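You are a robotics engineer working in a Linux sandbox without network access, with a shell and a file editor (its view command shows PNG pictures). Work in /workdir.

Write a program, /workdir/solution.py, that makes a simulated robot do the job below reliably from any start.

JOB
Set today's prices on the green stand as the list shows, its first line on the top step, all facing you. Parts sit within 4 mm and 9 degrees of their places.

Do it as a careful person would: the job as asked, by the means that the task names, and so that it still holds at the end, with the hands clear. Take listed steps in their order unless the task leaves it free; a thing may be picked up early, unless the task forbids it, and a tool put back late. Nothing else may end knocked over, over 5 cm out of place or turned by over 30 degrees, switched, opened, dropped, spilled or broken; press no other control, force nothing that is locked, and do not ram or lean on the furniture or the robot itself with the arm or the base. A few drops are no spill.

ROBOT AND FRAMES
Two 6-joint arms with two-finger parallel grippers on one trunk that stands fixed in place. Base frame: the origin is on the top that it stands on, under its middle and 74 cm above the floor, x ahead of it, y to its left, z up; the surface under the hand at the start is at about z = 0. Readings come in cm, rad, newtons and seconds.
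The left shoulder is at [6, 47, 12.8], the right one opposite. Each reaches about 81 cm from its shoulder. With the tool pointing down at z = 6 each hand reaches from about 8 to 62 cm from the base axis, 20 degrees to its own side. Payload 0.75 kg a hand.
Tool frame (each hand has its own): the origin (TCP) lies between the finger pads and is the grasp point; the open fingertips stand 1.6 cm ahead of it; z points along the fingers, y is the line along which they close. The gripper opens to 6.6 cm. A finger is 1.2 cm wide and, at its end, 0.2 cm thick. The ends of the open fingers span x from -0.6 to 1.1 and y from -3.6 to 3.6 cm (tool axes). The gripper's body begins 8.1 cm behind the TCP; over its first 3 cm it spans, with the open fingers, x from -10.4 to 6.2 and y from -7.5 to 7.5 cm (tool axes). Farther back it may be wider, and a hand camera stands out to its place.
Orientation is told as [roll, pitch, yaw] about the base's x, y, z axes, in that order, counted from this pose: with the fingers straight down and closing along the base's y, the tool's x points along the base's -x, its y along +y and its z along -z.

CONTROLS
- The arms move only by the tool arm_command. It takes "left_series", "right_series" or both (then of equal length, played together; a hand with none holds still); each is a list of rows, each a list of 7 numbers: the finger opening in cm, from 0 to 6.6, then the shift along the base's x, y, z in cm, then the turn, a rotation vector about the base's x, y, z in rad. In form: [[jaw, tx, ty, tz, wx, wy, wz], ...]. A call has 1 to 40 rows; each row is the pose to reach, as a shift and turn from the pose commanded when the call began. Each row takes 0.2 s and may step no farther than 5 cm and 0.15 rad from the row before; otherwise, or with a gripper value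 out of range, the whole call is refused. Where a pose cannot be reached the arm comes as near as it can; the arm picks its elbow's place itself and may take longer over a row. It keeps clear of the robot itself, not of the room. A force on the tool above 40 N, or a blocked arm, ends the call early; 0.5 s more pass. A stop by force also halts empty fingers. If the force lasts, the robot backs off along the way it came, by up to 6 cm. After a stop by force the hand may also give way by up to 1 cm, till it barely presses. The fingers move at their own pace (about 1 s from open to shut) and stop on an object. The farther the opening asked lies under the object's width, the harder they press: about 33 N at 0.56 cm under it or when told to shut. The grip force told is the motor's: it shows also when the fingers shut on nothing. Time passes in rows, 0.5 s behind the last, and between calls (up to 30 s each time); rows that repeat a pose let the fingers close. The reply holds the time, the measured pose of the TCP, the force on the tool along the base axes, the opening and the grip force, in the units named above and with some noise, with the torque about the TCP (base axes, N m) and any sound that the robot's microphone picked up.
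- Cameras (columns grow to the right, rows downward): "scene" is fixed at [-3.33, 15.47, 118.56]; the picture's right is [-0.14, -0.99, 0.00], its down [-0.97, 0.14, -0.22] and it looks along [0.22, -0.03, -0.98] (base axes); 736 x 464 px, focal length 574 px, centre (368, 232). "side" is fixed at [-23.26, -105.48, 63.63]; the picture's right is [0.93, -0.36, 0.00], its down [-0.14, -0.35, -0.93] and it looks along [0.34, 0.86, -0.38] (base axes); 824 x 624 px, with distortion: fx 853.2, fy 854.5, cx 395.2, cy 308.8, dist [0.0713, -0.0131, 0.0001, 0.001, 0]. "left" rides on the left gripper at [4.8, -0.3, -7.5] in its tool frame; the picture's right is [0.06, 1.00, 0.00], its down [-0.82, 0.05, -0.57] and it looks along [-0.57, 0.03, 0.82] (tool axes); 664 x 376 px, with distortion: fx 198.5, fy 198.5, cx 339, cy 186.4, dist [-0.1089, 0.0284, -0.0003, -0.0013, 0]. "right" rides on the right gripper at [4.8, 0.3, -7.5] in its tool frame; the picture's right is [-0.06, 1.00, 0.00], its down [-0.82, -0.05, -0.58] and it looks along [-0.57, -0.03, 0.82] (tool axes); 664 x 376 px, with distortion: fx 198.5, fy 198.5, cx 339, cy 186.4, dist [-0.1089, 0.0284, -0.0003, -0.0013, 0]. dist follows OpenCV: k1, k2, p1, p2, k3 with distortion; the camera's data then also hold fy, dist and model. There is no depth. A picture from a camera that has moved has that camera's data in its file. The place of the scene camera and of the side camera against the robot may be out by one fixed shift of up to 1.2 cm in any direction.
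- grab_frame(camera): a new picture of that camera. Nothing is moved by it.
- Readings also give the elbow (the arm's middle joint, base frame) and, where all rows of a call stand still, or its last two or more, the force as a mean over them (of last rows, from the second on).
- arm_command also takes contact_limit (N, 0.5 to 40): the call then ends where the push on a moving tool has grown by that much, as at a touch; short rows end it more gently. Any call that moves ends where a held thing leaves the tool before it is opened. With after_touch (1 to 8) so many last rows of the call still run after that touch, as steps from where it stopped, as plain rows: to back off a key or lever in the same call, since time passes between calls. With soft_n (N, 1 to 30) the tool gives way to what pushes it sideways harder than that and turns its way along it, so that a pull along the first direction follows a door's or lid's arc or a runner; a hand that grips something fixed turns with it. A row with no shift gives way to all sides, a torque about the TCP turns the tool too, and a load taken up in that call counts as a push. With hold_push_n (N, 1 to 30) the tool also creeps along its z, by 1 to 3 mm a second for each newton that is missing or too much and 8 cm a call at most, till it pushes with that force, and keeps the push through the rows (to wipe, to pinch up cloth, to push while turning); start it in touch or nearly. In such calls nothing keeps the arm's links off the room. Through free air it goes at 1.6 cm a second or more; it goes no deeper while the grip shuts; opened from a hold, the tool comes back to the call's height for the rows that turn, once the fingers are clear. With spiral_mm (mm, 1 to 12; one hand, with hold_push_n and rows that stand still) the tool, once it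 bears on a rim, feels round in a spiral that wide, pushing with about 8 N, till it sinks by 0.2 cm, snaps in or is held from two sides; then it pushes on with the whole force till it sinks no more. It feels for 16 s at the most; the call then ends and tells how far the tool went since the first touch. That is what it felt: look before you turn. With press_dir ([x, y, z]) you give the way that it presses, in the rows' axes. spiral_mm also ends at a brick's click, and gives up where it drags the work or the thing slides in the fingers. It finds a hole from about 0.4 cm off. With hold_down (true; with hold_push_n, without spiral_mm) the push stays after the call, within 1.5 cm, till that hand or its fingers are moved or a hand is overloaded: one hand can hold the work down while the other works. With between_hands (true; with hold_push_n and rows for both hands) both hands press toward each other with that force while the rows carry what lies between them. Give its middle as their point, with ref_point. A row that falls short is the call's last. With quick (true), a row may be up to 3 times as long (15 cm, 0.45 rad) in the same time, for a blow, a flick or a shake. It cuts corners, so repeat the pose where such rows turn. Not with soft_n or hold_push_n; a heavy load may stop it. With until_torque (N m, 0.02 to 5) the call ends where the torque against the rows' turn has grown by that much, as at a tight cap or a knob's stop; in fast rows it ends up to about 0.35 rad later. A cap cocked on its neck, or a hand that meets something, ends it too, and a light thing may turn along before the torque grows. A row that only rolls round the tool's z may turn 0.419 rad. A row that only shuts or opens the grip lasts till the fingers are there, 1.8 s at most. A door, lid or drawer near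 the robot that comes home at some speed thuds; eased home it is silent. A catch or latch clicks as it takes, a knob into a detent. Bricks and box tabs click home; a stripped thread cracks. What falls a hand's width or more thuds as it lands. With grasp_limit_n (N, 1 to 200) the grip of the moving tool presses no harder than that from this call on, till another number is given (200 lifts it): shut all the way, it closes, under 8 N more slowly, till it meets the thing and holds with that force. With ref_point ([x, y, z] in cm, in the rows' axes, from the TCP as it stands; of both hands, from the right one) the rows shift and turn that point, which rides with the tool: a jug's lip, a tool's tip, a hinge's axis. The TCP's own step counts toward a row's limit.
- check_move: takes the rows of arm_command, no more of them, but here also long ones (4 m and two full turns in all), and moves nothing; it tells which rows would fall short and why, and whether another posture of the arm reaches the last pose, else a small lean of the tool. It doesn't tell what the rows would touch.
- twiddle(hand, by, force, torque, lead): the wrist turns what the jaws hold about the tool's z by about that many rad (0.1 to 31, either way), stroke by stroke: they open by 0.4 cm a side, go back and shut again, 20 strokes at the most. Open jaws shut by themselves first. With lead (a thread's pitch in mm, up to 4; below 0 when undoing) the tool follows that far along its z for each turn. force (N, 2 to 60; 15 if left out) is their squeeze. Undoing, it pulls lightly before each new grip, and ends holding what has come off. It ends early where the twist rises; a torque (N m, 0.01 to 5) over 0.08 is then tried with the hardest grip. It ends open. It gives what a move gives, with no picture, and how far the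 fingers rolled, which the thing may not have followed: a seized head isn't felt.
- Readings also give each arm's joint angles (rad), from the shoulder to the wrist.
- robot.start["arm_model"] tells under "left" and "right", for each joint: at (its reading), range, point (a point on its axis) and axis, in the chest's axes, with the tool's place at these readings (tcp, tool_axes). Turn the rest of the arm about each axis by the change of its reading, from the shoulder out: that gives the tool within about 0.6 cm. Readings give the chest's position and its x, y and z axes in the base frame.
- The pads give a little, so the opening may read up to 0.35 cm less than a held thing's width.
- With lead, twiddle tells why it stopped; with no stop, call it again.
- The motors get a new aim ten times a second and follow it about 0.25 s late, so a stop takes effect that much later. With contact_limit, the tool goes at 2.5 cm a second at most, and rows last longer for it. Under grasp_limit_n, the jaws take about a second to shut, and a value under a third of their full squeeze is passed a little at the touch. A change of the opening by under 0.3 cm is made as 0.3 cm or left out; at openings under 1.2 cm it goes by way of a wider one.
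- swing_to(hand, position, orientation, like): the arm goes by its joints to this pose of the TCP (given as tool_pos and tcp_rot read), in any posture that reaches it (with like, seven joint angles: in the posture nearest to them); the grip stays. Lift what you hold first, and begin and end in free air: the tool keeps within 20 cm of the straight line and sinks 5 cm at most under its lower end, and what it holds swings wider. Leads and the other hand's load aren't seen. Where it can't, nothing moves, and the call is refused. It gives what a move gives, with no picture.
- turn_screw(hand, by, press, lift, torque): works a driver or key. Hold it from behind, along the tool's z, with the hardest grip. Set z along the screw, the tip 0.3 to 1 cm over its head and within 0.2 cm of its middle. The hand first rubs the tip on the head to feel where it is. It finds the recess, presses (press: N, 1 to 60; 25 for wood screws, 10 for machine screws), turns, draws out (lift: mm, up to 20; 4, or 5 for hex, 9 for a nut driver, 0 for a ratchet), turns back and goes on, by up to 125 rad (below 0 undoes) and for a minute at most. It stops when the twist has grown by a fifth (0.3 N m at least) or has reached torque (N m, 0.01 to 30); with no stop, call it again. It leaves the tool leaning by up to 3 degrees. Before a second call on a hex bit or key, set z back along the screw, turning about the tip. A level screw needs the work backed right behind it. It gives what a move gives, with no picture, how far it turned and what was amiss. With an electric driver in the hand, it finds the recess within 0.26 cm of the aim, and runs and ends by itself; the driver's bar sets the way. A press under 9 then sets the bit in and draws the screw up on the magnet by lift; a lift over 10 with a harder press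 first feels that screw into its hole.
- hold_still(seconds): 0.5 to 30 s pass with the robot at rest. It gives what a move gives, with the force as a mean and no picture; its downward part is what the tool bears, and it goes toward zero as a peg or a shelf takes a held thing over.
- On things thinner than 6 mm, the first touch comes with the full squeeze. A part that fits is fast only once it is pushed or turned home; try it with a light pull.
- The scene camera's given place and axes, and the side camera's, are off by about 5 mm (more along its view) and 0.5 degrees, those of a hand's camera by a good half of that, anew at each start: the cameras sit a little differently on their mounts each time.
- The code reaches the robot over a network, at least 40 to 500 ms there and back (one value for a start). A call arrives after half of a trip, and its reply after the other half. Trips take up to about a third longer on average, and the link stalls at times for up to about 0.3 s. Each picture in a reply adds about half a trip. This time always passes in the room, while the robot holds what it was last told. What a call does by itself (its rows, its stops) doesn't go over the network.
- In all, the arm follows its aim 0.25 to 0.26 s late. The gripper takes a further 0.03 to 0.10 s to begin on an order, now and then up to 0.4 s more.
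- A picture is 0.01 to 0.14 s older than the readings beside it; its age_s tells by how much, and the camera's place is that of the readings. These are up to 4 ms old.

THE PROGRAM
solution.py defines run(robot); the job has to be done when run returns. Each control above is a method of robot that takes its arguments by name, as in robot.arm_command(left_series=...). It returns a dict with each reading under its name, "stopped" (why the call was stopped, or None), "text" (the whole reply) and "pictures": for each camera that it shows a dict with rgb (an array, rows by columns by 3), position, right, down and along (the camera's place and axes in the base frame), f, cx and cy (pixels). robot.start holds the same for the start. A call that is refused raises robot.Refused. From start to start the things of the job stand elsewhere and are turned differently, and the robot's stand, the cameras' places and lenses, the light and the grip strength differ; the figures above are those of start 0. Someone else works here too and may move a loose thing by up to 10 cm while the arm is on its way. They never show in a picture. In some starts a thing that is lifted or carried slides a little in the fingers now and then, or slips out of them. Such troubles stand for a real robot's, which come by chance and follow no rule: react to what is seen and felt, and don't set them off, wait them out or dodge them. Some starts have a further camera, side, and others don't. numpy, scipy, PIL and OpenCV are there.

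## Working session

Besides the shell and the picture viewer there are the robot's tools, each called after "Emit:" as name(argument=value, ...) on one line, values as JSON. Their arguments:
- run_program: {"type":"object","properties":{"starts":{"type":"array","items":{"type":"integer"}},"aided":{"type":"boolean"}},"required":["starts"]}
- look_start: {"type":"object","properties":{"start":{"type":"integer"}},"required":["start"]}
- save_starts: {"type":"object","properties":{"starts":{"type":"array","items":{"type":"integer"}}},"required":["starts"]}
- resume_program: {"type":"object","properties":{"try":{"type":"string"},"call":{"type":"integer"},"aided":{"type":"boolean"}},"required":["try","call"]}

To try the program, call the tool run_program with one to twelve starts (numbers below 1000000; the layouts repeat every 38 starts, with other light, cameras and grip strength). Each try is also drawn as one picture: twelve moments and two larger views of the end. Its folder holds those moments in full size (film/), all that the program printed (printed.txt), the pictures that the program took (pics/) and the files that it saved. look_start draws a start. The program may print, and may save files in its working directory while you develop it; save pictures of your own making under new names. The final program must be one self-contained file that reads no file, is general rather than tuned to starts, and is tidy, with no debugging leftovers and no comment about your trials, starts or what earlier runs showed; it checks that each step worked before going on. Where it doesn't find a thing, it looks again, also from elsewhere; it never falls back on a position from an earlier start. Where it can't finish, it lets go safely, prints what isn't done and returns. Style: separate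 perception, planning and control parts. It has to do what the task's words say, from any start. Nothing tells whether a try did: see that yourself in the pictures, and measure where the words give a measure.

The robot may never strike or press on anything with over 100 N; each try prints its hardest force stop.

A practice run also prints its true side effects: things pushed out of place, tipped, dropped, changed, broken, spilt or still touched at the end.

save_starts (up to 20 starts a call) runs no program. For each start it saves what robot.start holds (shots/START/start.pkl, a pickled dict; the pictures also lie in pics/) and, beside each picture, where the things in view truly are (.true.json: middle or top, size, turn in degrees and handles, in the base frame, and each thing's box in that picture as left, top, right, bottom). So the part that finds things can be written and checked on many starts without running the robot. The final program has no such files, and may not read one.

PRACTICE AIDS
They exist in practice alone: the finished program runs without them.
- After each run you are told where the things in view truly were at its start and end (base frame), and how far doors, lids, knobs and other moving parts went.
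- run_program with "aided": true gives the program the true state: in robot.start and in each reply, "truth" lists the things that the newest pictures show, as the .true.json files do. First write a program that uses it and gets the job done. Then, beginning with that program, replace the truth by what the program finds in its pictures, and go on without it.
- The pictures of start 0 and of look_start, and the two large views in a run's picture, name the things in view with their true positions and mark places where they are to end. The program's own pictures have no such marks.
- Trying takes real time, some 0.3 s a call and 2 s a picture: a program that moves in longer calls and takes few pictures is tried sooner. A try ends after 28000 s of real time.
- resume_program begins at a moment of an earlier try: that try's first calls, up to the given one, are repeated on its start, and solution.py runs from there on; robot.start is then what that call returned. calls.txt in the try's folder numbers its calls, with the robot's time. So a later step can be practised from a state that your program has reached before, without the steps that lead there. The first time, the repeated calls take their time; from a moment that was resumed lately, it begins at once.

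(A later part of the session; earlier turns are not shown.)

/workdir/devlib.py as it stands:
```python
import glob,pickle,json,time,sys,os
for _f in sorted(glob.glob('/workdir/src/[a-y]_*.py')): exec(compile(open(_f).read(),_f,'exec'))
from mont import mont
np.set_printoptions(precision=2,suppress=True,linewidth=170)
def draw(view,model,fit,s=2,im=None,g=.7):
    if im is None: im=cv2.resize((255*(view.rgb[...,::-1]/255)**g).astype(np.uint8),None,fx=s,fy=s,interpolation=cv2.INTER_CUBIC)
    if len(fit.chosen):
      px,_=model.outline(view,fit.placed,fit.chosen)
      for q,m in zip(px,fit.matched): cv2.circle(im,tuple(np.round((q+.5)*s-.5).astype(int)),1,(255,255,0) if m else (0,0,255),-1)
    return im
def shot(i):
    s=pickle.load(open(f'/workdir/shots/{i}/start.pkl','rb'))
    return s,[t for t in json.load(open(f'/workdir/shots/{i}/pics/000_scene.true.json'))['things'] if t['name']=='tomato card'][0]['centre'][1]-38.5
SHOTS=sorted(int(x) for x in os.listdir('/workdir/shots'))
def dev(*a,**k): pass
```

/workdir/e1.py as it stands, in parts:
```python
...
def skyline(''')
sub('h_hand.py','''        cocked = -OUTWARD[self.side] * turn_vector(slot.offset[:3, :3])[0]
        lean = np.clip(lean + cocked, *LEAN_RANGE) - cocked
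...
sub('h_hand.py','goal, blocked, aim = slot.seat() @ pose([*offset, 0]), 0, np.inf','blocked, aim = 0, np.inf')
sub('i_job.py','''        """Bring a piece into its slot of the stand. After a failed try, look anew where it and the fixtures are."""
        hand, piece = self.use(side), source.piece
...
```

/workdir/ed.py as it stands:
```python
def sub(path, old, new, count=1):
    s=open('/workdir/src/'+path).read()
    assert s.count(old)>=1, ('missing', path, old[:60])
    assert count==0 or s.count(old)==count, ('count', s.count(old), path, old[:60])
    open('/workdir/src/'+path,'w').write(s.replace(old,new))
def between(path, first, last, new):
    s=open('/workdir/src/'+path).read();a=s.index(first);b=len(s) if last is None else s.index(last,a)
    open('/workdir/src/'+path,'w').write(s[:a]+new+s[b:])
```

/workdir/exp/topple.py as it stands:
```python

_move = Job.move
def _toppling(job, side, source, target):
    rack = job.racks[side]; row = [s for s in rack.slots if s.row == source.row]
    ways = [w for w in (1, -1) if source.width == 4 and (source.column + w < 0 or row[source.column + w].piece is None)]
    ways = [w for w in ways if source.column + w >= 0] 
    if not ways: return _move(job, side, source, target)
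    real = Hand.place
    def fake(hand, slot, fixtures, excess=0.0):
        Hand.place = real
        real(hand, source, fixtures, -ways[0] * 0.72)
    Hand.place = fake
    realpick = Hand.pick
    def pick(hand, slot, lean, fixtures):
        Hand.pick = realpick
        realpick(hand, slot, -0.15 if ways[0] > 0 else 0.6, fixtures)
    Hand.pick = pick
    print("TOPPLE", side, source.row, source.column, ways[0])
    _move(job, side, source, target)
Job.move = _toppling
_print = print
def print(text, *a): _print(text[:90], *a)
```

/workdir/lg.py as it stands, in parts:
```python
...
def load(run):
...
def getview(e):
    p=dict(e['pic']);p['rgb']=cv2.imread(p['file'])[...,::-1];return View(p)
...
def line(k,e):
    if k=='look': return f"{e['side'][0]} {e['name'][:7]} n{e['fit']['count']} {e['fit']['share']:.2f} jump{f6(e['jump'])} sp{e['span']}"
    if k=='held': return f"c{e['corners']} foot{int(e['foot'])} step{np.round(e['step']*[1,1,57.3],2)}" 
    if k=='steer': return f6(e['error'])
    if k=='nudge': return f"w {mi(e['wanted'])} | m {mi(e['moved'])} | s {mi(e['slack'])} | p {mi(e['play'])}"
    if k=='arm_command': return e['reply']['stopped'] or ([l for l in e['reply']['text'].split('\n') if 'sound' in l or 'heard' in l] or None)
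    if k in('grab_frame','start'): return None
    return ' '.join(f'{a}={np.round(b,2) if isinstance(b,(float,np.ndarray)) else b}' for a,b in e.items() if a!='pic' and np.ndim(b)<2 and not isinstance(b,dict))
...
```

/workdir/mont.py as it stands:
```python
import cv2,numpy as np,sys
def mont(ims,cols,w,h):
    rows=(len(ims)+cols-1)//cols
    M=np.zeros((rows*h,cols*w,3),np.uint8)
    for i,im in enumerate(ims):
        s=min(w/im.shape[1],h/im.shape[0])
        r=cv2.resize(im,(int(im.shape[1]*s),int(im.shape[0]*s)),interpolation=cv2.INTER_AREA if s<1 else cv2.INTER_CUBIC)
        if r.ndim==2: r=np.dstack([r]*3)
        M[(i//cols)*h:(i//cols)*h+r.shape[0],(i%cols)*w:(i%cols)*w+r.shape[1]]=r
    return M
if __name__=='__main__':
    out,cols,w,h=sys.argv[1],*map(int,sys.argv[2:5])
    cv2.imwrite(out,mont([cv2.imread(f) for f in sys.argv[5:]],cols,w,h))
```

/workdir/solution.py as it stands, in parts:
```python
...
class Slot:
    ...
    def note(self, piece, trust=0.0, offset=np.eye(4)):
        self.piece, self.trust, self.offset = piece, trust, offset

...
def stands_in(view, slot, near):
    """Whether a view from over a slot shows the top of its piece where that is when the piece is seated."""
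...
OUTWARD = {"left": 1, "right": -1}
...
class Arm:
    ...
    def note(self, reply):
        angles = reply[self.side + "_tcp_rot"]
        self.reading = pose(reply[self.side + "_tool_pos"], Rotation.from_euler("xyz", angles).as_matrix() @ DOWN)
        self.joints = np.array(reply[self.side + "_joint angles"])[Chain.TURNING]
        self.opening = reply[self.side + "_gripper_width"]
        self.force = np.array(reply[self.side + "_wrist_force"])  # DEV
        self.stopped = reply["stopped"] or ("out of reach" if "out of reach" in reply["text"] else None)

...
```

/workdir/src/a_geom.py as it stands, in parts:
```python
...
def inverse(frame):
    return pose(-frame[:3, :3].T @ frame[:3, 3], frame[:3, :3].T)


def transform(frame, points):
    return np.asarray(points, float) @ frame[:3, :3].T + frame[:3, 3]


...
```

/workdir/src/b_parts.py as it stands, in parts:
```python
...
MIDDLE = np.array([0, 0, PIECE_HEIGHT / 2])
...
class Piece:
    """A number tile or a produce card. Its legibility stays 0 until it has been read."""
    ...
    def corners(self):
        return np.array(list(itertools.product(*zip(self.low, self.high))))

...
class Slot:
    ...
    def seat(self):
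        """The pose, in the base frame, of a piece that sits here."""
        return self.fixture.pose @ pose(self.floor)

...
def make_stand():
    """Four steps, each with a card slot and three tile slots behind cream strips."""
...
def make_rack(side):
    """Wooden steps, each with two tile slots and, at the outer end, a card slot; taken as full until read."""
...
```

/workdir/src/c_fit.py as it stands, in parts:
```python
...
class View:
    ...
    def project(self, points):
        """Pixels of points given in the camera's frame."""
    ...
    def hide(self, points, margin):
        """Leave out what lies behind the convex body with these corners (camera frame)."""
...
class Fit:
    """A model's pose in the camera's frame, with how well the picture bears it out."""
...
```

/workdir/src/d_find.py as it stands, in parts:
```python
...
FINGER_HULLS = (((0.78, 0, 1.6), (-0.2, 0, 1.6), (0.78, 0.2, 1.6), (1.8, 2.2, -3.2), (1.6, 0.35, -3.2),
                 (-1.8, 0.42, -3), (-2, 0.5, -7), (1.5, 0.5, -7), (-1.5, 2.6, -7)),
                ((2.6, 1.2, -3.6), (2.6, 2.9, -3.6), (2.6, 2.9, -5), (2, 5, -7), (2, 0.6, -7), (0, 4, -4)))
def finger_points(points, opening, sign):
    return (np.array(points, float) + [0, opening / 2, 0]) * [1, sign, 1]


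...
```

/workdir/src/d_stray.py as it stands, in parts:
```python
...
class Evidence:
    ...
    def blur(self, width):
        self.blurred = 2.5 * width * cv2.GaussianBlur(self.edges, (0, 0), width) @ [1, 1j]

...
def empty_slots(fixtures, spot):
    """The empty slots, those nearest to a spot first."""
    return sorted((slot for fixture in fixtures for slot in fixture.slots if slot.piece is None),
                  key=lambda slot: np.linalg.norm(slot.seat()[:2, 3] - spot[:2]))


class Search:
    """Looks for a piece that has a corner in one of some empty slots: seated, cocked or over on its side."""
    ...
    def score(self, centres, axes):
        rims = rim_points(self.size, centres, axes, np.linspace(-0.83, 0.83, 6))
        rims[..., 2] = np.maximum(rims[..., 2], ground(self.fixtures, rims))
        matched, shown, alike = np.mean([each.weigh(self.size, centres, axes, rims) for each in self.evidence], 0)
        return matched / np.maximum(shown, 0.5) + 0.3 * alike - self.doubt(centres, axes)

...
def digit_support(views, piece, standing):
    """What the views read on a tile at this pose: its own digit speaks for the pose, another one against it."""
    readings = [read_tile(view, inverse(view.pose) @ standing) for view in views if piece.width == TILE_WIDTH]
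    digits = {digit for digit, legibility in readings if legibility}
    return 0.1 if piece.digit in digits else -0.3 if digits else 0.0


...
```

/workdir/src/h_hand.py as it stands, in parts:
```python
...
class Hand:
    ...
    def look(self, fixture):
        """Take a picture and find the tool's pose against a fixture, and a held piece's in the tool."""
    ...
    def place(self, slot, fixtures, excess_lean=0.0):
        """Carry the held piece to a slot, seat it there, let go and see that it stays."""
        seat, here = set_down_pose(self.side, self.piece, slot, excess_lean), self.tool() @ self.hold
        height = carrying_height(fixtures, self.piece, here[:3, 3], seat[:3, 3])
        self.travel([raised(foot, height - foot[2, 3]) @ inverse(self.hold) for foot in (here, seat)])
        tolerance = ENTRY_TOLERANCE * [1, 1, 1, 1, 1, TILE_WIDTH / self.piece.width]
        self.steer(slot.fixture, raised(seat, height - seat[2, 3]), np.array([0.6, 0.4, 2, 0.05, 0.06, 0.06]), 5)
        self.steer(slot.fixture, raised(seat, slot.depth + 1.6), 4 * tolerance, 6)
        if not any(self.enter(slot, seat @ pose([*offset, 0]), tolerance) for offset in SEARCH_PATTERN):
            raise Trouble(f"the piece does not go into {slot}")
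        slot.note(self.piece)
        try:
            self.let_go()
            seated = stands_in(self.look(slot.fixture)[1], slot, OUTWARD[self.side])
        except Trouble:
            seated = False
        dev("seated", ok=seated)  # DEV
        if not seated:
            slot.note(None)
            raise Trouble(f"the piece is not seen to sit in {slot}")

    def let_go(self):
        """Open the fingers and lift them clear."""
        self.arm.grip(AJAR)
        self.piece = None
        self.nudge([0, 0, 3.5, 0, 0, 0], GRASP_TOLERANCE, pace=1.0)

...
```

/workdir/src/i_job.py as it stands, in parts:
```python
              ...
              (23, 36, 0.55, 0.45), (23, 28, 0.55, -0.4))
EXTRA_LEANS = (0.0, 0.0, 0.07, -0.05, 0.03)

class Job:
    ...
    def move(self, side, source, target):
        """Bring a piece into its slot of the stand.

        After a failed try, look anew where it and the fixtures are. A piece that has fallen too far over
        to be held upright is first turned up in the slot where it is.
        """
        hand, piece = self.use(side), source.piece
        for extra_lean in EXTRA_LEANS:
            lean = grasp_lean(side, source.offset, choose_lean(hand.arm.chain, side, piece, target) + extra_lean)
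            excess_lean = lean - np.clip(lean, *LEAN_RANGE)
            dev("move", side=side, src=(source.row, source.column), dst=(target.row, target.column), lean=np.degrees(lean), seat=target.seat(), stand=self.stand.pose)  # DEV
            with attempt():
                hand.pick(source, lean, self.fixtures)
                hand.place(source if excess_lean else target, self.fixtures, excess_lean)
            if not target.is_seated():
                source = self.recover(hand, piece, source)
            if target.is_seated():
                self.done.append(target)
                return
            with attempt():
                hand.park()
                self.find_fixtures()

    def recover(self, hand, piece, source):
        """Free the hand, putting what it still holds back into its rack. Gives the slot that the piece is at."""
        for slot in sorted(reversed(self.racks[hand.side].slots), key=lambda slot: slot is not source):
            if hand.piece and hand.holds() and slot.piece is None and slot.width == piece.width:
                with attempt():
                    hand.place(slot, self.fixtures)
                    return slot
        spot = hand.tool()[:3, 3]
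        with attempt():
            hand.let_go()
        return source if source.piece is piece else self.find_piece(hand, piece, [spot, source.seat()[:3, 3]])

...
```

View /workdir/runs/020_start31/film.png

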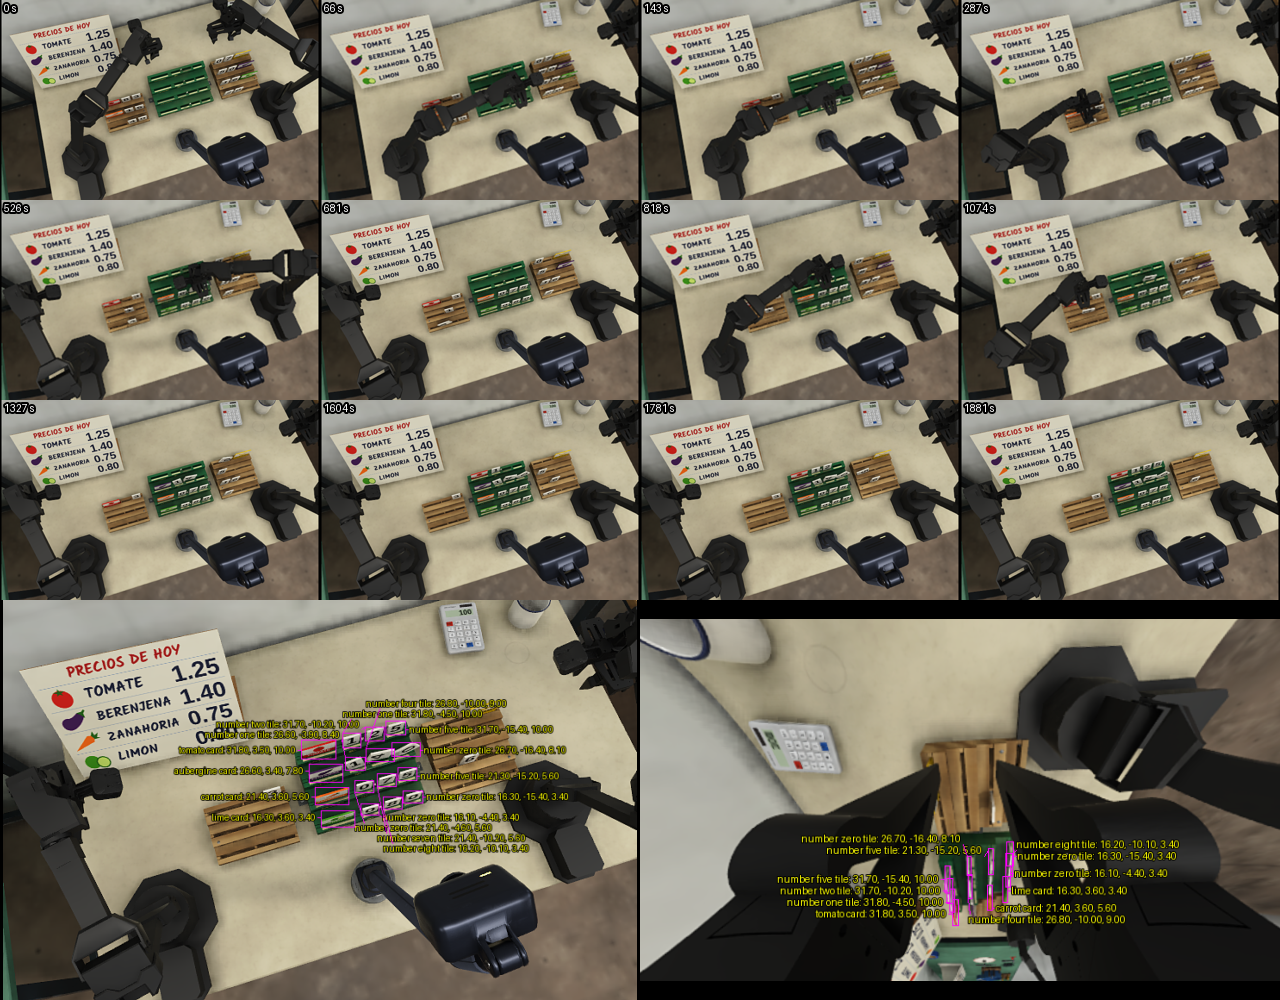

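```bash
cd /workdir && cat > e4.py <<'E'
from ed import sub, between
sub('h_hand.py','"""Carry the held piece to a slot, seat it there, let go and see that it stays."""','"""Carry the held piece to a slot, lower it to the slot\'s floor and let go."""')
between('h_hand.py','''        slot.note(self.piece)
        try:''','''        except Trouble:
            seated = False''','''        self.let_go()

    def check_seat(self, slot, piece):
        """From over a slot, see that the piece that was just put there stays, and note it."""
        slot.note(piece)
        try:
            seated = stands_in(self.look(slot.fixture)[1], slot, OUTWARD[self.side])
''')
sub('i_job.py','''        After a failed try, look anew where it and the fixtures are. A piece that has fallen too far over
        to be held upright is first turned up in the slot where it is.
''','''        One look from above checks a smooth first try. After any other, the piece is measured from all
        round. If it has fallen too far over to be held upright, it is first turned up where it is.
''')
sub('i_job.py','for extra_lean in EXTRA_LEANS:','for count, extra_lean in enumerate(EXTRA_LEANS):')
sub('i_job.py','''self.fixtures, excess_lean)
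''','''self.fixtures, excess_lean)
                if count == 0:
                    hand.check_seat(target, piece)
''')
sub('i_job.py','''                    hand.place(slot, self.fixtures)
                    return slot
''','''                    hand.place(slot, self.fixtures)
''')
sub('i_job.py','(0.0, 0.0, 0.07, -0.05, 0.03)','(0.0, 0.0, 0.07, -0.05, 0.03, 0.0, 0.05)')
E
python e4.py; sed -i 's/        real(hand, source, fixtures, -ways\[0\] \* 0.72)/&; raise Trouble("TOPPLED")/; s/def print(text, \*a): _print(text\[:90\], \*a)/def print(text, *a): "TOPPLED" in text or _print(text[:90], *a)/' exp/topple.py; cat src/[a-z]_*.py exp/topple.py > solution.py; python -m py_compile solution.py; sed -n '/def place/,/def let_go/p' src/h_hand.py
```

```text
    def place(self, slot, fixtures, excess_lean=0.0):
        """Carry the held piece to a slot, lower it to the slot's floor and let go."""
        seat, here = set_down_pose(self.side, self.piece, slot, excess_lean), self.tool() @ self.hold
        height = carrying_height(fixtures, self.piece, here[:3, 3], seat[:3, 3])
        self.travel([raised(foot, height - foot[2, 3]) @ inverse(self.hold) for foot in (here, seat)])
        tolerance = ENTRY_TOLERANCE * [1, 1, 1, 1, 1, TILE_WIDTH / self.piece.width]
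        self.steer(slot.fixture, raised(seat, height - seat[2, 3]), np.array([0.6, 0.4, 2, 0.05, 0.06, 0.06]), 5)
        self.steer(slot.fixture, raised(seat, slot.depth + 1.6), 4 * tolerance, 6)
        if not any(self.enter(slot, seat @ pose([*offset, 0]), tolerance) for offset in SEARCH_PATTERN):
            raise Trouble(f"the piece does not go into {slot}")
        self.let_go()

    def check_seat(self, slot, piece):
        """From over a slot, see that the piece that was just put there stays, and note it."""
        slot.note(piece)
        try:
            seated = stands_in(self.look(slot.fixture)[1], slot, OUTWARD[self.side])
        except Trouble:
            seated = False
        dev("seated", ok=seated)  # DEV
        if not seated:
            slot.note(None)
            raise Trouble(f"the piece is not seen to sit in {slot}")

    def let_go(self):
```

Emit:
run_program(starts=[2,31,23,11], aided=true)

```text
start 2: the program ran to its end; ended at 1621 s after 1197 calls; force stops 0; side effects: none; picture: runs/021_start2/film.png
truly, at the start (base frame, cm): tomato card middle [26.2, 38.5, 5.7], turned -90.0 degrees; number one tile middle [21.0, 31.5, 4.5], turned -90.0 degrees; number two tile middle [15.8, -16.5, 3.3], turned -90.0 degrees; number five tile middle [21.0, 26.5, 4.5], turned -90.0 degrees; aubergine card middle [26.2, -28.5, 5.7], turned -90.0 degrees; number one tile middle [21.0, -16.5, 4.5], turned -90.0 degrees; number four tile middle [15.8, 31.5, 3.3], turned -90.0 degrees; number zero tile middle [15.8, 26.5, 3.3], turned -90.0 degrees; carrot card middle [21.0, 38.5, 4.5], turned -90.0 degrees; number zero tile middle [15.8, -21.5, 3.3], turned -90.0 degrees; number seven tile middle [31.4, -21.5,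 6.9], turned -90.0 degrees; number five tile middle [26.2, -16.5, 5.7], turned -90.0 degrees; lime card middle [21.0, -28.5, 4.5], turned -90.0 degrees; number zero tile middle [26.2, -21.5, 5.7], turned -90.0 degrees; number eight tile middle [26.2, 31.5, 5.7], turned -90.0 degrees; number zero tile middle [31.4, -16.5, 6.9], turned -90.0 degrees
truly, at the end (base frame, cm): tomato card middle [31.8, 13.6, 10.0], turned -90.0 degrees; number one tile middle [31.8, 5.5, 10.0], turned -90.0 degrees; number two tile middle [31.8, -0.2, 10.0], turned -90.0 degrees; number five tile middle [21.4, -5.3, 5.6], turned -90.0 degrees; aubergine card middle [26.6, 13.4, 7.8], turned -90.0 degrees; number one tile middle [26.8, 5.4, 7.8], turned -90.0 degrees; number four tile middle [26.6, -0.2, 7.8], turned -90.0 degrees; number zero tile middle [21.4, 5.6, 5.6], turned -90.0 degrees; carrot card middle [21.4, 13.4, 5.6], turned -90.0 degrees; number zero tile middle [16.2, -5.4, 3.4], turned -90.0 degrees; number seven tile middle [21.4, -0.2, 5.6], turned -90.0 degrees; number five tile middle [32.0, -5.4, 10.0], turned -90.0 degrees; lime card middle [16.2, 13.6, 3.4], turned -90.0 degrees; number zero tile middle [16.2, 5.4, 3.4], turned -90.0 degrees; number eight tile middle [16.3, 0.0, 3.4], turned -90.0 degrees; number zero tile middle [26.6, -5.3, 7.8], turned -90.0 degrees
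TOPPLE right 0 1 1
TOPPLE left 0 1 1
A step failed: the left arm was stopped: out of reach.
TOPPLE right 3 0 1
TOPPLE right 0 0 1
A step failed: the right arm was stopped: out of reach.
TOPPLE right 2 0 1
A step failed: the lost piece is not seen standing where the fingers could take it.
TOPPLE left 1 1 1
A step failed: the lost piece is not seen standing where the fingers could take it.
Not done: slot 2 of step 4 of the green stand is empty.
Not done: slot 4 of step 4 of the green stand is empty.
cpu 206

start 31: the program ran to its end; ended at 2314 s after 1369 calls; force stops 0; side effects: none; picture: runs/021_start31/film.png
truly, at the start (base frame, cm): tomato card middle [26.2, 28.5, 5.7], turned -90.0 degrees; number one tile middle [21.0, 21.5, 4.5], turned -90.0 degrees; number two tile middle [15.8, -26.5, 3.3], turned -90.0 degrees; number five tile middle [21.0, 16.5, 4.5], turned -90.0 degrees; aubergine card middle [26.2, -38.5, 5.7], turned -90.0 degrees; number one tile middle [21.0, -26.5, 4.5], turned -90.0 degrees; number four tile middle [15.8, 21.5, 3.3], turned -90.0 degrees; number zero tile middle [15.8, 16.5, 3.3], turned -90.0 degrees; carrot card middle [21.0, 28.5, 4.5], turned -90.0 degrees; number zero tile middle [15.8, -31.5, 3.3], turned -90.0 degrees; number seven tile middle [31.4, -31.5, 6.9], turned -90.0 degrees; number five tile middle [26.2, -26.5, 5.7], turned -90.0 degrees; lime card middle [21.0, -38.5, 4.5], turned -90.0 degrees; number zero tile middle [26.2, -31.5, 5.7], turned -90.0 degrees; number eight tile middle [26.2, 21.5, 5.7], turned -90.0 degrees; number zero tile middle [31.4, -26.5, 6.9], turned -90.0 degrees
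truly, at the end (base frame, cm): tomato card middle [31.8, 3.6, 10.0], turned -90.0 degrees; number one tile middle [26.6, -4.4, 7.8], turned -90.0 degrees; number two tile middle [31.9, -10.1, 10.0], turned -90.0 degrees; number five tile middle [21.3, -15.2, 5.6], turned -90.0 degrees; aubergine card middle [26.6, 3.5, 7.8], turned -90.0 degrees; number one tile middle [31.8, -4.5, 10.0], turned -90.0 degrees; number four tile middle [26.6, -10.2, 7.8], turned -90.0 degrees; number zero tile middle [16.2, -4.5, 3.4], turned -90.0 degrees; carrot card middle [21.4, 3.6, 5.6], turned -90.0 degrees; number zero tile middle [26.6, -15.3, 7.8], turned -90.0 degrees; number seven tile middle [31.4, -27.9, 6.8], turned 90.0 degrees; number five tile middle [31.9, -15.3, 10.0], turned -90.0 degrees; lime card middle [16.2, 3.5, 3.4], turned -91.0 degrees; number zero tile middle [16.2, -15.3, 3.4], turned -90.0 degrees; number eight tile middle [16.2, -10.0, 3.4], turned -90.0 degrees; number zero tile middle [21.5, -4.4, 5.6], turned -90.0 degrees
TOPPLE right 3 1 -1
TOPPLE left 0 1 1
TOPPLE left 1 1 1
A step failed: the left arm was stopped: out of reach.
TOPPLE right 0 1 1
A step failed: the right arm was stopped: out of reach.
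TOPPLE right 0 0 1
A step failed: the lost piece is not seen standing where the fingers could take it.
TOPPLE right 2 0 1
Not done: slot 3 of step 2 of the green stand is empty.
Not done: slot 3 of step 4 of the green stand is empty.
cpu 231

start 23: the program ran to its end; ended at 2080 s after 1363 calls; force stops 0; side effects: none; picture: runs/021_start23/film.png
truly, at the start (base frame, cm): tomato card middle [26.2, 43.5, 5.7], turned -90.0 degrees; number one tile middle [21.0, 36.5, 4.5], turned -90.0 degrees; number two tile middle [15.8, -11.5, 3.3], turned -90.0 degrees; number five tile middle [21.0, 31.5, 4.5], turned -90.0 degrees; aubergine card middle [26.2, -23.5, 5.7], turned -90.0 degrees; number one tile middle [21.0, -11.5, 4.5], turned -90.0 degrees; number four tile middle [15.8, 36.5, 3.3], turned -90.0 degrees; number zero tile middle [15.8, 31.5, 3.3], turned -90.0 degrees; carrot card middle [21.0, 43.5, 4.5], turned -90.0 degrees; number zero tile middle [15.8, -16.5, 3.3], turned -90.0 degrees; number seven tile middle [31.4, -16.5, 6.9], turned -90.0 degrees; number five tile middle [26.2, -11.5, 5.7], turned -90.0 degrees; lime card middle [21.0, -23.5, 4.5], turned -90.0 degrees; number zero tile middle [26.2, -16.5, 5.7], turned -90.0 degrees; number eight tile middle [26.2, 36.5, 5.7], turned -90.0 degrees; number zero tile middle [31.4, -11.5, 6.9], turned -90.0 degrees
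truly, at the end (base frame, cm): tomato card middle [31.8, 18.6, 10.0], turned -90.0 degrees; number one tile middle [21.0, 40.0, 4.4], turned 90.0 degrees; number two tile middle [31.9, 4.9, 10.0], turned -90.0 degrees; number five tile middle [31.8, -0.2, 10.0], turned -90.0 degrees; aubergine card middle [26.5, 18.4, 7.8], turned -90.0 degrees; number one tile middle [26.7, 10.6, 7.8], turned -90.0 degrees; number four tile middle [26.6, 4.9, 7.8], turned -90.0 degrees; number zero tile middle [21.4, 10.5, 5.6], turned -90.0 degrees; carrot card middle [21.4, 18.6, 5.6], turned -90.0 degrees; number zero tile middle [16.3, -0.2, 3.4], turned -90.0 degrees; number seven tile middle [21.4, 4.9, 5.6], turned -90.0 degrees; number five tile middle [21.3, -0.4, 5.6], turned -90.0 degrees; lime card middle [16.2, 18.6, 3.4], turned -90.0 degrees; number zero tile middle [16.2, 10.6, 3.4], turned -90.0 degrees; number eight tile middle [16.2, 4.9, 3.4], turned -90.0 degrees; number zero tile middle [26.5, -0.4, 7.8], turned -90.0 degrees
TOPPLE right 0 1 1
TOPPLE right 2 0 1
TOPPLE right 3 0 1
A step failed: the lost piece is not seen standing where the fingers could take it.
TOPPLE left 0 1 1
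A step failed: the left arm was stopped: out of reach.
A step failed: the left arm was stopped: out of reach.
TOPPLE right 0 0 1
TOPPLE left 1 1 1
A step failed: the left arm was stopped: out of reach.
A step failed: the left arm was stopped: out of reach.
A step failed: the left arm was stopped: out of reach.
A step failed: the left arm was stopped: out of reach.
A step failed: the left arm was stopped: out of reach.
A step failed: the left arm was stopped: out of reach.
Not done: slot 4 of step 3 of the green stand is empty.
Not done: slot 2 of step 4 of the green stand is empty.
cpu 247

start 11: the program ran to its end; ended at 2355 s after 1234 calls; force stops 0; side effects: none; picture: runs/021_start11/film.png
truly, at the start (base frame, cm): tomato card middle [26.2, 33.5, 5.7], turned -90.0 degrees; number one tile middle [21.0, 26.5, 4.5], turned -90.0 degrees; number two tile middle [15.8, -21.5, 3.3], turned -90.0 degrees; number five tile middle [21.0, 21.5, 4.5], turned -90.0 degrees; aubergine card middle [26.2, -33.5, 5.7], turned -90.0 degrees; number one tile middle [21.0, -21.5, 4.5], turned -90.0 degrees; number four tile middle [15.8, 26.5, 3.3], turned -90.0 degrees; number zero tile middle [15.8, 21.5, 3.3], turned -90.0 degrees; carrot card middle [21.0, 33.5, 4.5], turned -90.0 degrees; number zero tile middle [15.8, -26.5, 3.3], turned -90.0 degrees; number seven tile middle [31.4, -26.5, 6.9], turned -90.0 degrees; number five tile middle [26.2, -21.5, 5.7], turned -90.0 degrees; lime card middle [21.0, -33.5, 4.5], turned -90.0 degrees; number zero tile middle [26.2, -26.5, 5.7], turned -90.0 degrees; number eight tile middle [26.2, 26.5, 5.7], turned -90.0 degrees; number zero tile middle [31.4, -21.5, 6.9], turned -90.0 degrees
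truly, at the end (base frame, cm): tomato card middle [31.8, 8.6, 10.0], turned -90.0 degrees; number one tile middle [31.8, 0.4, 10.0], turned -90.0 degrees; number two tile middle [31.8, -5.1, 10.0], turned -90.0 degrees; number five tile middle [21.4, -10.4, 5.6], turned -90.0 degrees; aubergine card middle [26.6, 8.4, 7.8], turned -90.0 degrees; number one tile middle [21.0, -21.5, 4.5], turned -90.0 degrees; number four tile middle [26.6, -5.2, 7.8], turned -90.0 degrees; number zero tile middle [21.5, 0.5, 5.6], turned -90.0 degrees; carrot card middle [21.4, 8.5, 5.6], turned -90.0 degrees; number zero tile middle [16.2, -10.3, 3.4], turned -90.0 degrees; number seven tile middle [21.4, -5.1, 5.6], turned -90.0 degrees; number five tile middle [31.8, -10.3, 10.0], turned -90.0 degrees; lime card middle [16.0, 8.5, 3.4], turned -90.0 degrees; number zero tile middle [16.2, 0.5, 3.4], turned -90.0 degrees; number eight tile middle [16.2, -5.1, 3.4], turned -90.0 degrees; number zero tile middle [26.7, -10.4, 7.8], turned -90.0 degrees
TOPPLE right 0 1 1
A step failed: the right arm was stopped: out of reach.
A step failed: the lost piece is not seen standing where the fingers could take it.
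TOPPLE left 0 1 1
A step failed: the left arm was stopped: out of reach.
A step failed: the left arm was stopped: out of reach.
TOPPLE right 3 0 1
A step failed: the lost piece is not seen standing where the fingers could take it.
TOPPLE left 1 1 1
A step failed: the left arm was stopped: out of reach.
A step failed: the fingers did not close on the piece in slot 2 of step 3 of the green sta
A step failed: the left arm was stopped: out of reach.
TOPPLE right 0 0 1
A step failed: the lost piece is not seen standing where the fingers could take it.
TOPPLE right 2 0 1
Not done: slot 4 of step 1 of the green stand is empty.
Not done: slot 2 of step 3 of the green stand is empty.
Not done: slot 4 of step 3 of the green stand is empty.
Not done: slot 3 of step 4 of the green stand is empty.
cpu 226
```

```bash
cd /workdir && cat > t44.py <<'E'
from lg import *
for r in sys.argv[1:]:
    L=load(r);print('==',r);last=None;out='';n=0
    for i,(k,e) in enumerate(L):
        if k=='move':
            if e['dst']!=last:
                if n>1: print(out)
                out=f"{e['side'][0]}{e['src']}->{e['dst']}:";n=0
            last=e['dst'];n+=1;out+=f" | L{e['lean']:.0f}"
        if k=='trouble' and 'TOPP' not in e['text']: out+=f" !{i}:"+e['text'][-12:]
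        if k=='found': out+=f" [{i} {e['score']:.2f} v{e['views']} {e['near'][0]} r{e['turn'][0]:.0f}]"
    if n>1: print(out)
E
python t44.py 021_start2 021_start31 021_start23 021_start11
```

```text
== 021_start2
r(0, 1)->(0, 3): | L6 [425 1.04 v4 r r107] | L-73 [524 1.06 v4 r r70] | L-31 [623 0.91 v4 r r1] | L3 [722 0.92 v4 g r0]
l(0, 1)->(2, 2): | L6 !1343:out of reach [1411 0.98 v4 l r-0] | L6 [1517 0.92 v4 g r-0]
r(3, 0)->(2, 3): | L6 [1618 0.97 v4 r r75] | L-37 [1716 1.00 v4 r r18] | L10 [1815 0.92 v4 g r0]
r(0, 0)->(3, 2): | L18 [1902 1.02 v4 r r106] | L-73 [2002 1.01 v4 r r72] | L-33 [2101 0.92 v4 r r0] | L15 !2198:out of reach [2199 0.91 v3 g r2]
r(2, 0)->(3, 3): | L6 [2285 1.03 v4 r r108] | L-75 [2376 1.01 v4 r r71] | L-32 [2468 0.94 v4 r r1] | L3 [2560 0.71 v4 g r-40] [2573 0.52 v4 r r42] [2586 0.54 v4 r r53] !2587:ould take it
l(1, 1)->(3, 1): | L6 [2681 1.04 v4 l r-108] | L-75 [2787 1.06 v4 l r-69] | L-30 [2900 0.92 v4 l r-1] | L3 [2990 0.67 v4 g r48] [3003 0.47 v4 l r139] [3016 0.58 v4 l r43] !3017:ould take it
== 021_start31
r(3, 1)->(1, 2): | L6 [836 0.95 v4 r r-107] | L95 [935 0.91 v4 r r-107] | L95 [1034 0.92 v4 r r-110] | L99 [1138 0.95 v4 r r-111] | L99 [1237 0.90 v4 r r-109] | L97 [1343 0.90 v4 r r-108] | L96 [1442 0.91 v4 r r-108]
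l(0, 1)->(2, 2): | L33 [1581 0.99 v4 l r-75] | L-37 [1673 0.92 v4 l r-17] | L30 [1778 0.81 v4 g r2]
l(1, 1)->(2, 1): | L21 [1871 0.98 v4 l r-107] | L-74 [1968 1.00 v4 l r-75] | L-38 [2066 0.89 v4 l r-1] | L18 !2233:out of reach [2234 0.95 v3 g r-1]
r(0, 1)->(2, 3): | L6 !2468:out of reach [2557 0.96 v4 r r0] | L6 [2663 0.90 v4 g r-0]
r(0, 0)->(3, 2): | L6 [2919 1.04 v4 r r108] | L-75 [3030 1.05 v4 r r71] | L-32 [3137 0.99 v4 r r1] | L3 [3302 0.68 v4 g r-44] [3315 0.49 v4 r r51] [3328 0.69 v4 g r-71] !3329:ould take it
r(2, 0)->(3, 3): | L6 [3422 1.04 v4 r r74] | L-36 [3514 0.92 v4 r r1] | L10 [3613 0.88 v4 g r-1]
== 021_start23
r(0, 1)->(0, 3): | L6 [374 1.06 v4 r r108] | L-75 [484 1.00 v4 r r73] | L-35 [583 0.96 v4 r r18] | L3 [682 0.65 v4 g r-26] [695 0.48 v4 r r121] [708 0.81 v4 g r-113] | L102 [817 1.00 v4 g r65] | L-26 [924 0.97 v4 g r14] | L9 [1029 0.94 v4 g r-0]
r(2, 0)->(1, 3): | L6 [1317 1.07 v4 r r108] | L-75 [1424 1.04 v4 r r69] | L-30 [1523 0.96 v4 r r-0] | L3 [1657 0.89 v4 g r1]
r(3, 0)->(2, 3): | L6 [2088 1.04 v4 r r108] | L-75 [2188 1.04 v4 r r70] | L-32 [2288 0.96 v4 r r1] | L3 [2387 0.63 v4 g r-108] [2400 0.50 v4 r r60] [2413 0.70 v4 g r-149] !2414:ould take it
l(0, 1)->(2, 2): | L6 !2447:out of reach !2449:out of reach [2523 0.99 v4 l r0] | L6 [2629 0.88 v4 g r-0]
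r(0, 0)->(3, 2): | L30 [2722 1.05 v4 r r107] | L-74 [2826 0.99 v4 r r74] | L-36 [2924 1.00 v4 r r17] | L27 [3035 0.87 v4 g r-2]
l(1, 1)->(3, 1): | L6 [3209 0.98 v4 l r-111] | L-78 !3234:out of reach | L-78 !3262:out of reach | L-78 !3290:out of reach | L-78 !3318:out of reach | L-78 !3351:out of reach | L-78 !3379:out of reach
== 021_start11
r(0, 1)->(0, 3): | L6 [421 0.98 v4 r r107] | L-74 !446:out of reach | L-74 [550 0.93 v4 r r72] | L-33 [651 0.88 v4 r r1] | L8 [755 0.66 v4 g r-44] [768 0.59 v4 r r42] [781 0.69 v4 r r-2] !782:ould take it
l(0, 1)->(2, 2): | L18 [1291 1.00 v4 l r-76] | L-38 [1398 0.93 v4 l r-18] | L22 !1495:out of reach [1496 0.91 v3 g r-1] !1498:out of reach
r(3, 0)->(2, 3): | L6 [1606 0.99 v4 r r106] | L-73 [1712 0.95 v4 r r71] | L-32 [1805 0.90 v4 r r1] | L3 [1911 0.66 v4 g r-34] [1924 0.59 v4 r r40] [1937 0.71 v4 g r-55] !1938:ould take it
l(1, 1)->(3, 1): | L15 [2046 0.95 v4 l r-75] | L-37 [2139 0.93 v4 l r-18] | L19 !2257:out of reach [2258 0.77 v3 g r36] | L25 !2301: green stand !2315:out of reach [2316 1.02 v3 g r-0]
r(0, 0)->(3, 2): | L6 [2415 0.96 v4 r r107] | L-74 [2506 0.94 v4 r r71] | L-33 [2610 0.87 v4 r r1] | L3 [2716 0.69 v4 g r-43] [2729 0.62 v4 r r51] [2742 0.66 v4 g r-22] !2743:ould take it
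r(2, 0)->(3, 3): | L6 [2941 0.96 v4 r r77] | L-39 [3040 0.87 v4 r r1] | L10 [3133 0.82 v4 g r0]
```

```bash
cd /workdir && cat > t45.py <<'E'
from lg import *
import devlib
_C={}
def fcase(r,i):
    L=_C.get(r) or _C.setdefault(r,load(r));e=L[i][1]
    FX=[make_stand(),make_rack('left'),make_rack('right')];V=[];p=e['piece'];pc=Piece(p['width'],p['colour'],p['digit'])
    for f in FX:
        f.pose,c=e['fixtures'][f.name]
        for s,x in zip(f.slots,c): s.note(x and Piece(x[0],x[1]),x[2] if x else 0)
    looks=[];truth=[]
    for j in range(i-1,0,-1):
        k,x=L[j]
        if k=='look' and L[j+1][0]!='grab_frame' and x['fit']['count']>=26+x['span']/2 and x['fit']['share']>=.34+x['span']/500:
            looks.append(x);truth+=[t for t in L[j-1][1]['reply'].get('truth',[]) if 'centre' in t]
        if len(looks)==e['views']: break
    for x in looks[::-1]:
        v=getview(x);v.pose=x['tool']@x['mount'];[v.hide(transform(inverse(x['mount']),finger_points(h,x['opening'],sg)),2) for sg in(-1,1) for h in FINGER_HULLS];V.append(v)
    return FX,V,pc,e['spot'],e['found'],truth
def box(im,v,pc,P,col,s):
    px=(v.project(transform(inverse(v.pose)@P,pc.corners()))+.5)*s
    for a in range(8):
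        for b in (1,2,4):
            if not a&b: cv2.line(im,tuple(np.int32(px[a])),tuple(np.int32(px[a|b])),col,1)
if __name__=='__main__':
    ims=[]
    for a in sys.argv[1:]:
        r,i=a.split(':');FX,V,pc,spot,found,_=fcase(r,int(i));sl=empty_slots(FX,spot)[:3];print([str(s)[:16] for s in sl],spot-sl[0].seat()[:3,3])
        S=Search(V,FX,pc,sl);seat=sl[0].seat()
        for w in (3.5,2.2,1.4,.9):
            [e.blur(w) for e in S.evidence];print(w,[S.score(transform(P,MIDDLE)[None],P[None,:3,:3])[0].round(2) for P in (seat,found)],end=' ')
        print(digit_support(V,pc,seat))
        for v in V:
            im=draw(v,None,Fit(None),2,g=.9);box(im,v,pc,seat,(0,255,0),2);box(im,v,pc,found,(0,0,255),2);ims.append(im[:440,480:1020])
    cv2.imwrite('v/a.png',mont(ims,4,430,350))
E
python t45.py 021_start2:2560 021_start23:682 021_start11:1911
```

```text
['slot 4 of step 4', 'slot 1 of step 4', 'slot 2 of step 4'] [-0.12 -0.11  8.51]
3.5 [np.float64(0.82), np.float64(0.98)] 2.2 [np.float64(0.7), np.float64(0.87)] 1.4 [np.float64(0.56), np.float64(0.77)] 0.9 [np.float64(0.46), np.float64(0.68)] 0.1
['slot 4 of step 1', 'slot 3 of step 1', 'slot 4 of step 2'] [-0.01  0.48  8.66]
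3.5 [np.float64(0.79), np.float64(0.83)] 2.2 [np.float64(0.71), np.float64(0.74)] 1.4 [np.float64(0.63), np.float64(0.68)] 0.9 [np.float64(0.56), np.float64(0.62)] 0.1
['slot 4 of step 3', 'slot 4 of step 4', 'slot 3 of step 4'] [0.03 0.03 8.68]
3.5 [np.float64(0.83), np.float64(0.91)] 2.2 [np.float64(0.74), np.float64(0.79)] 1.4 [np.float64(0.63), np.float64(0.7)] 0.9 [np.float64(0.53), np.float64(0.61)] 0.1
```

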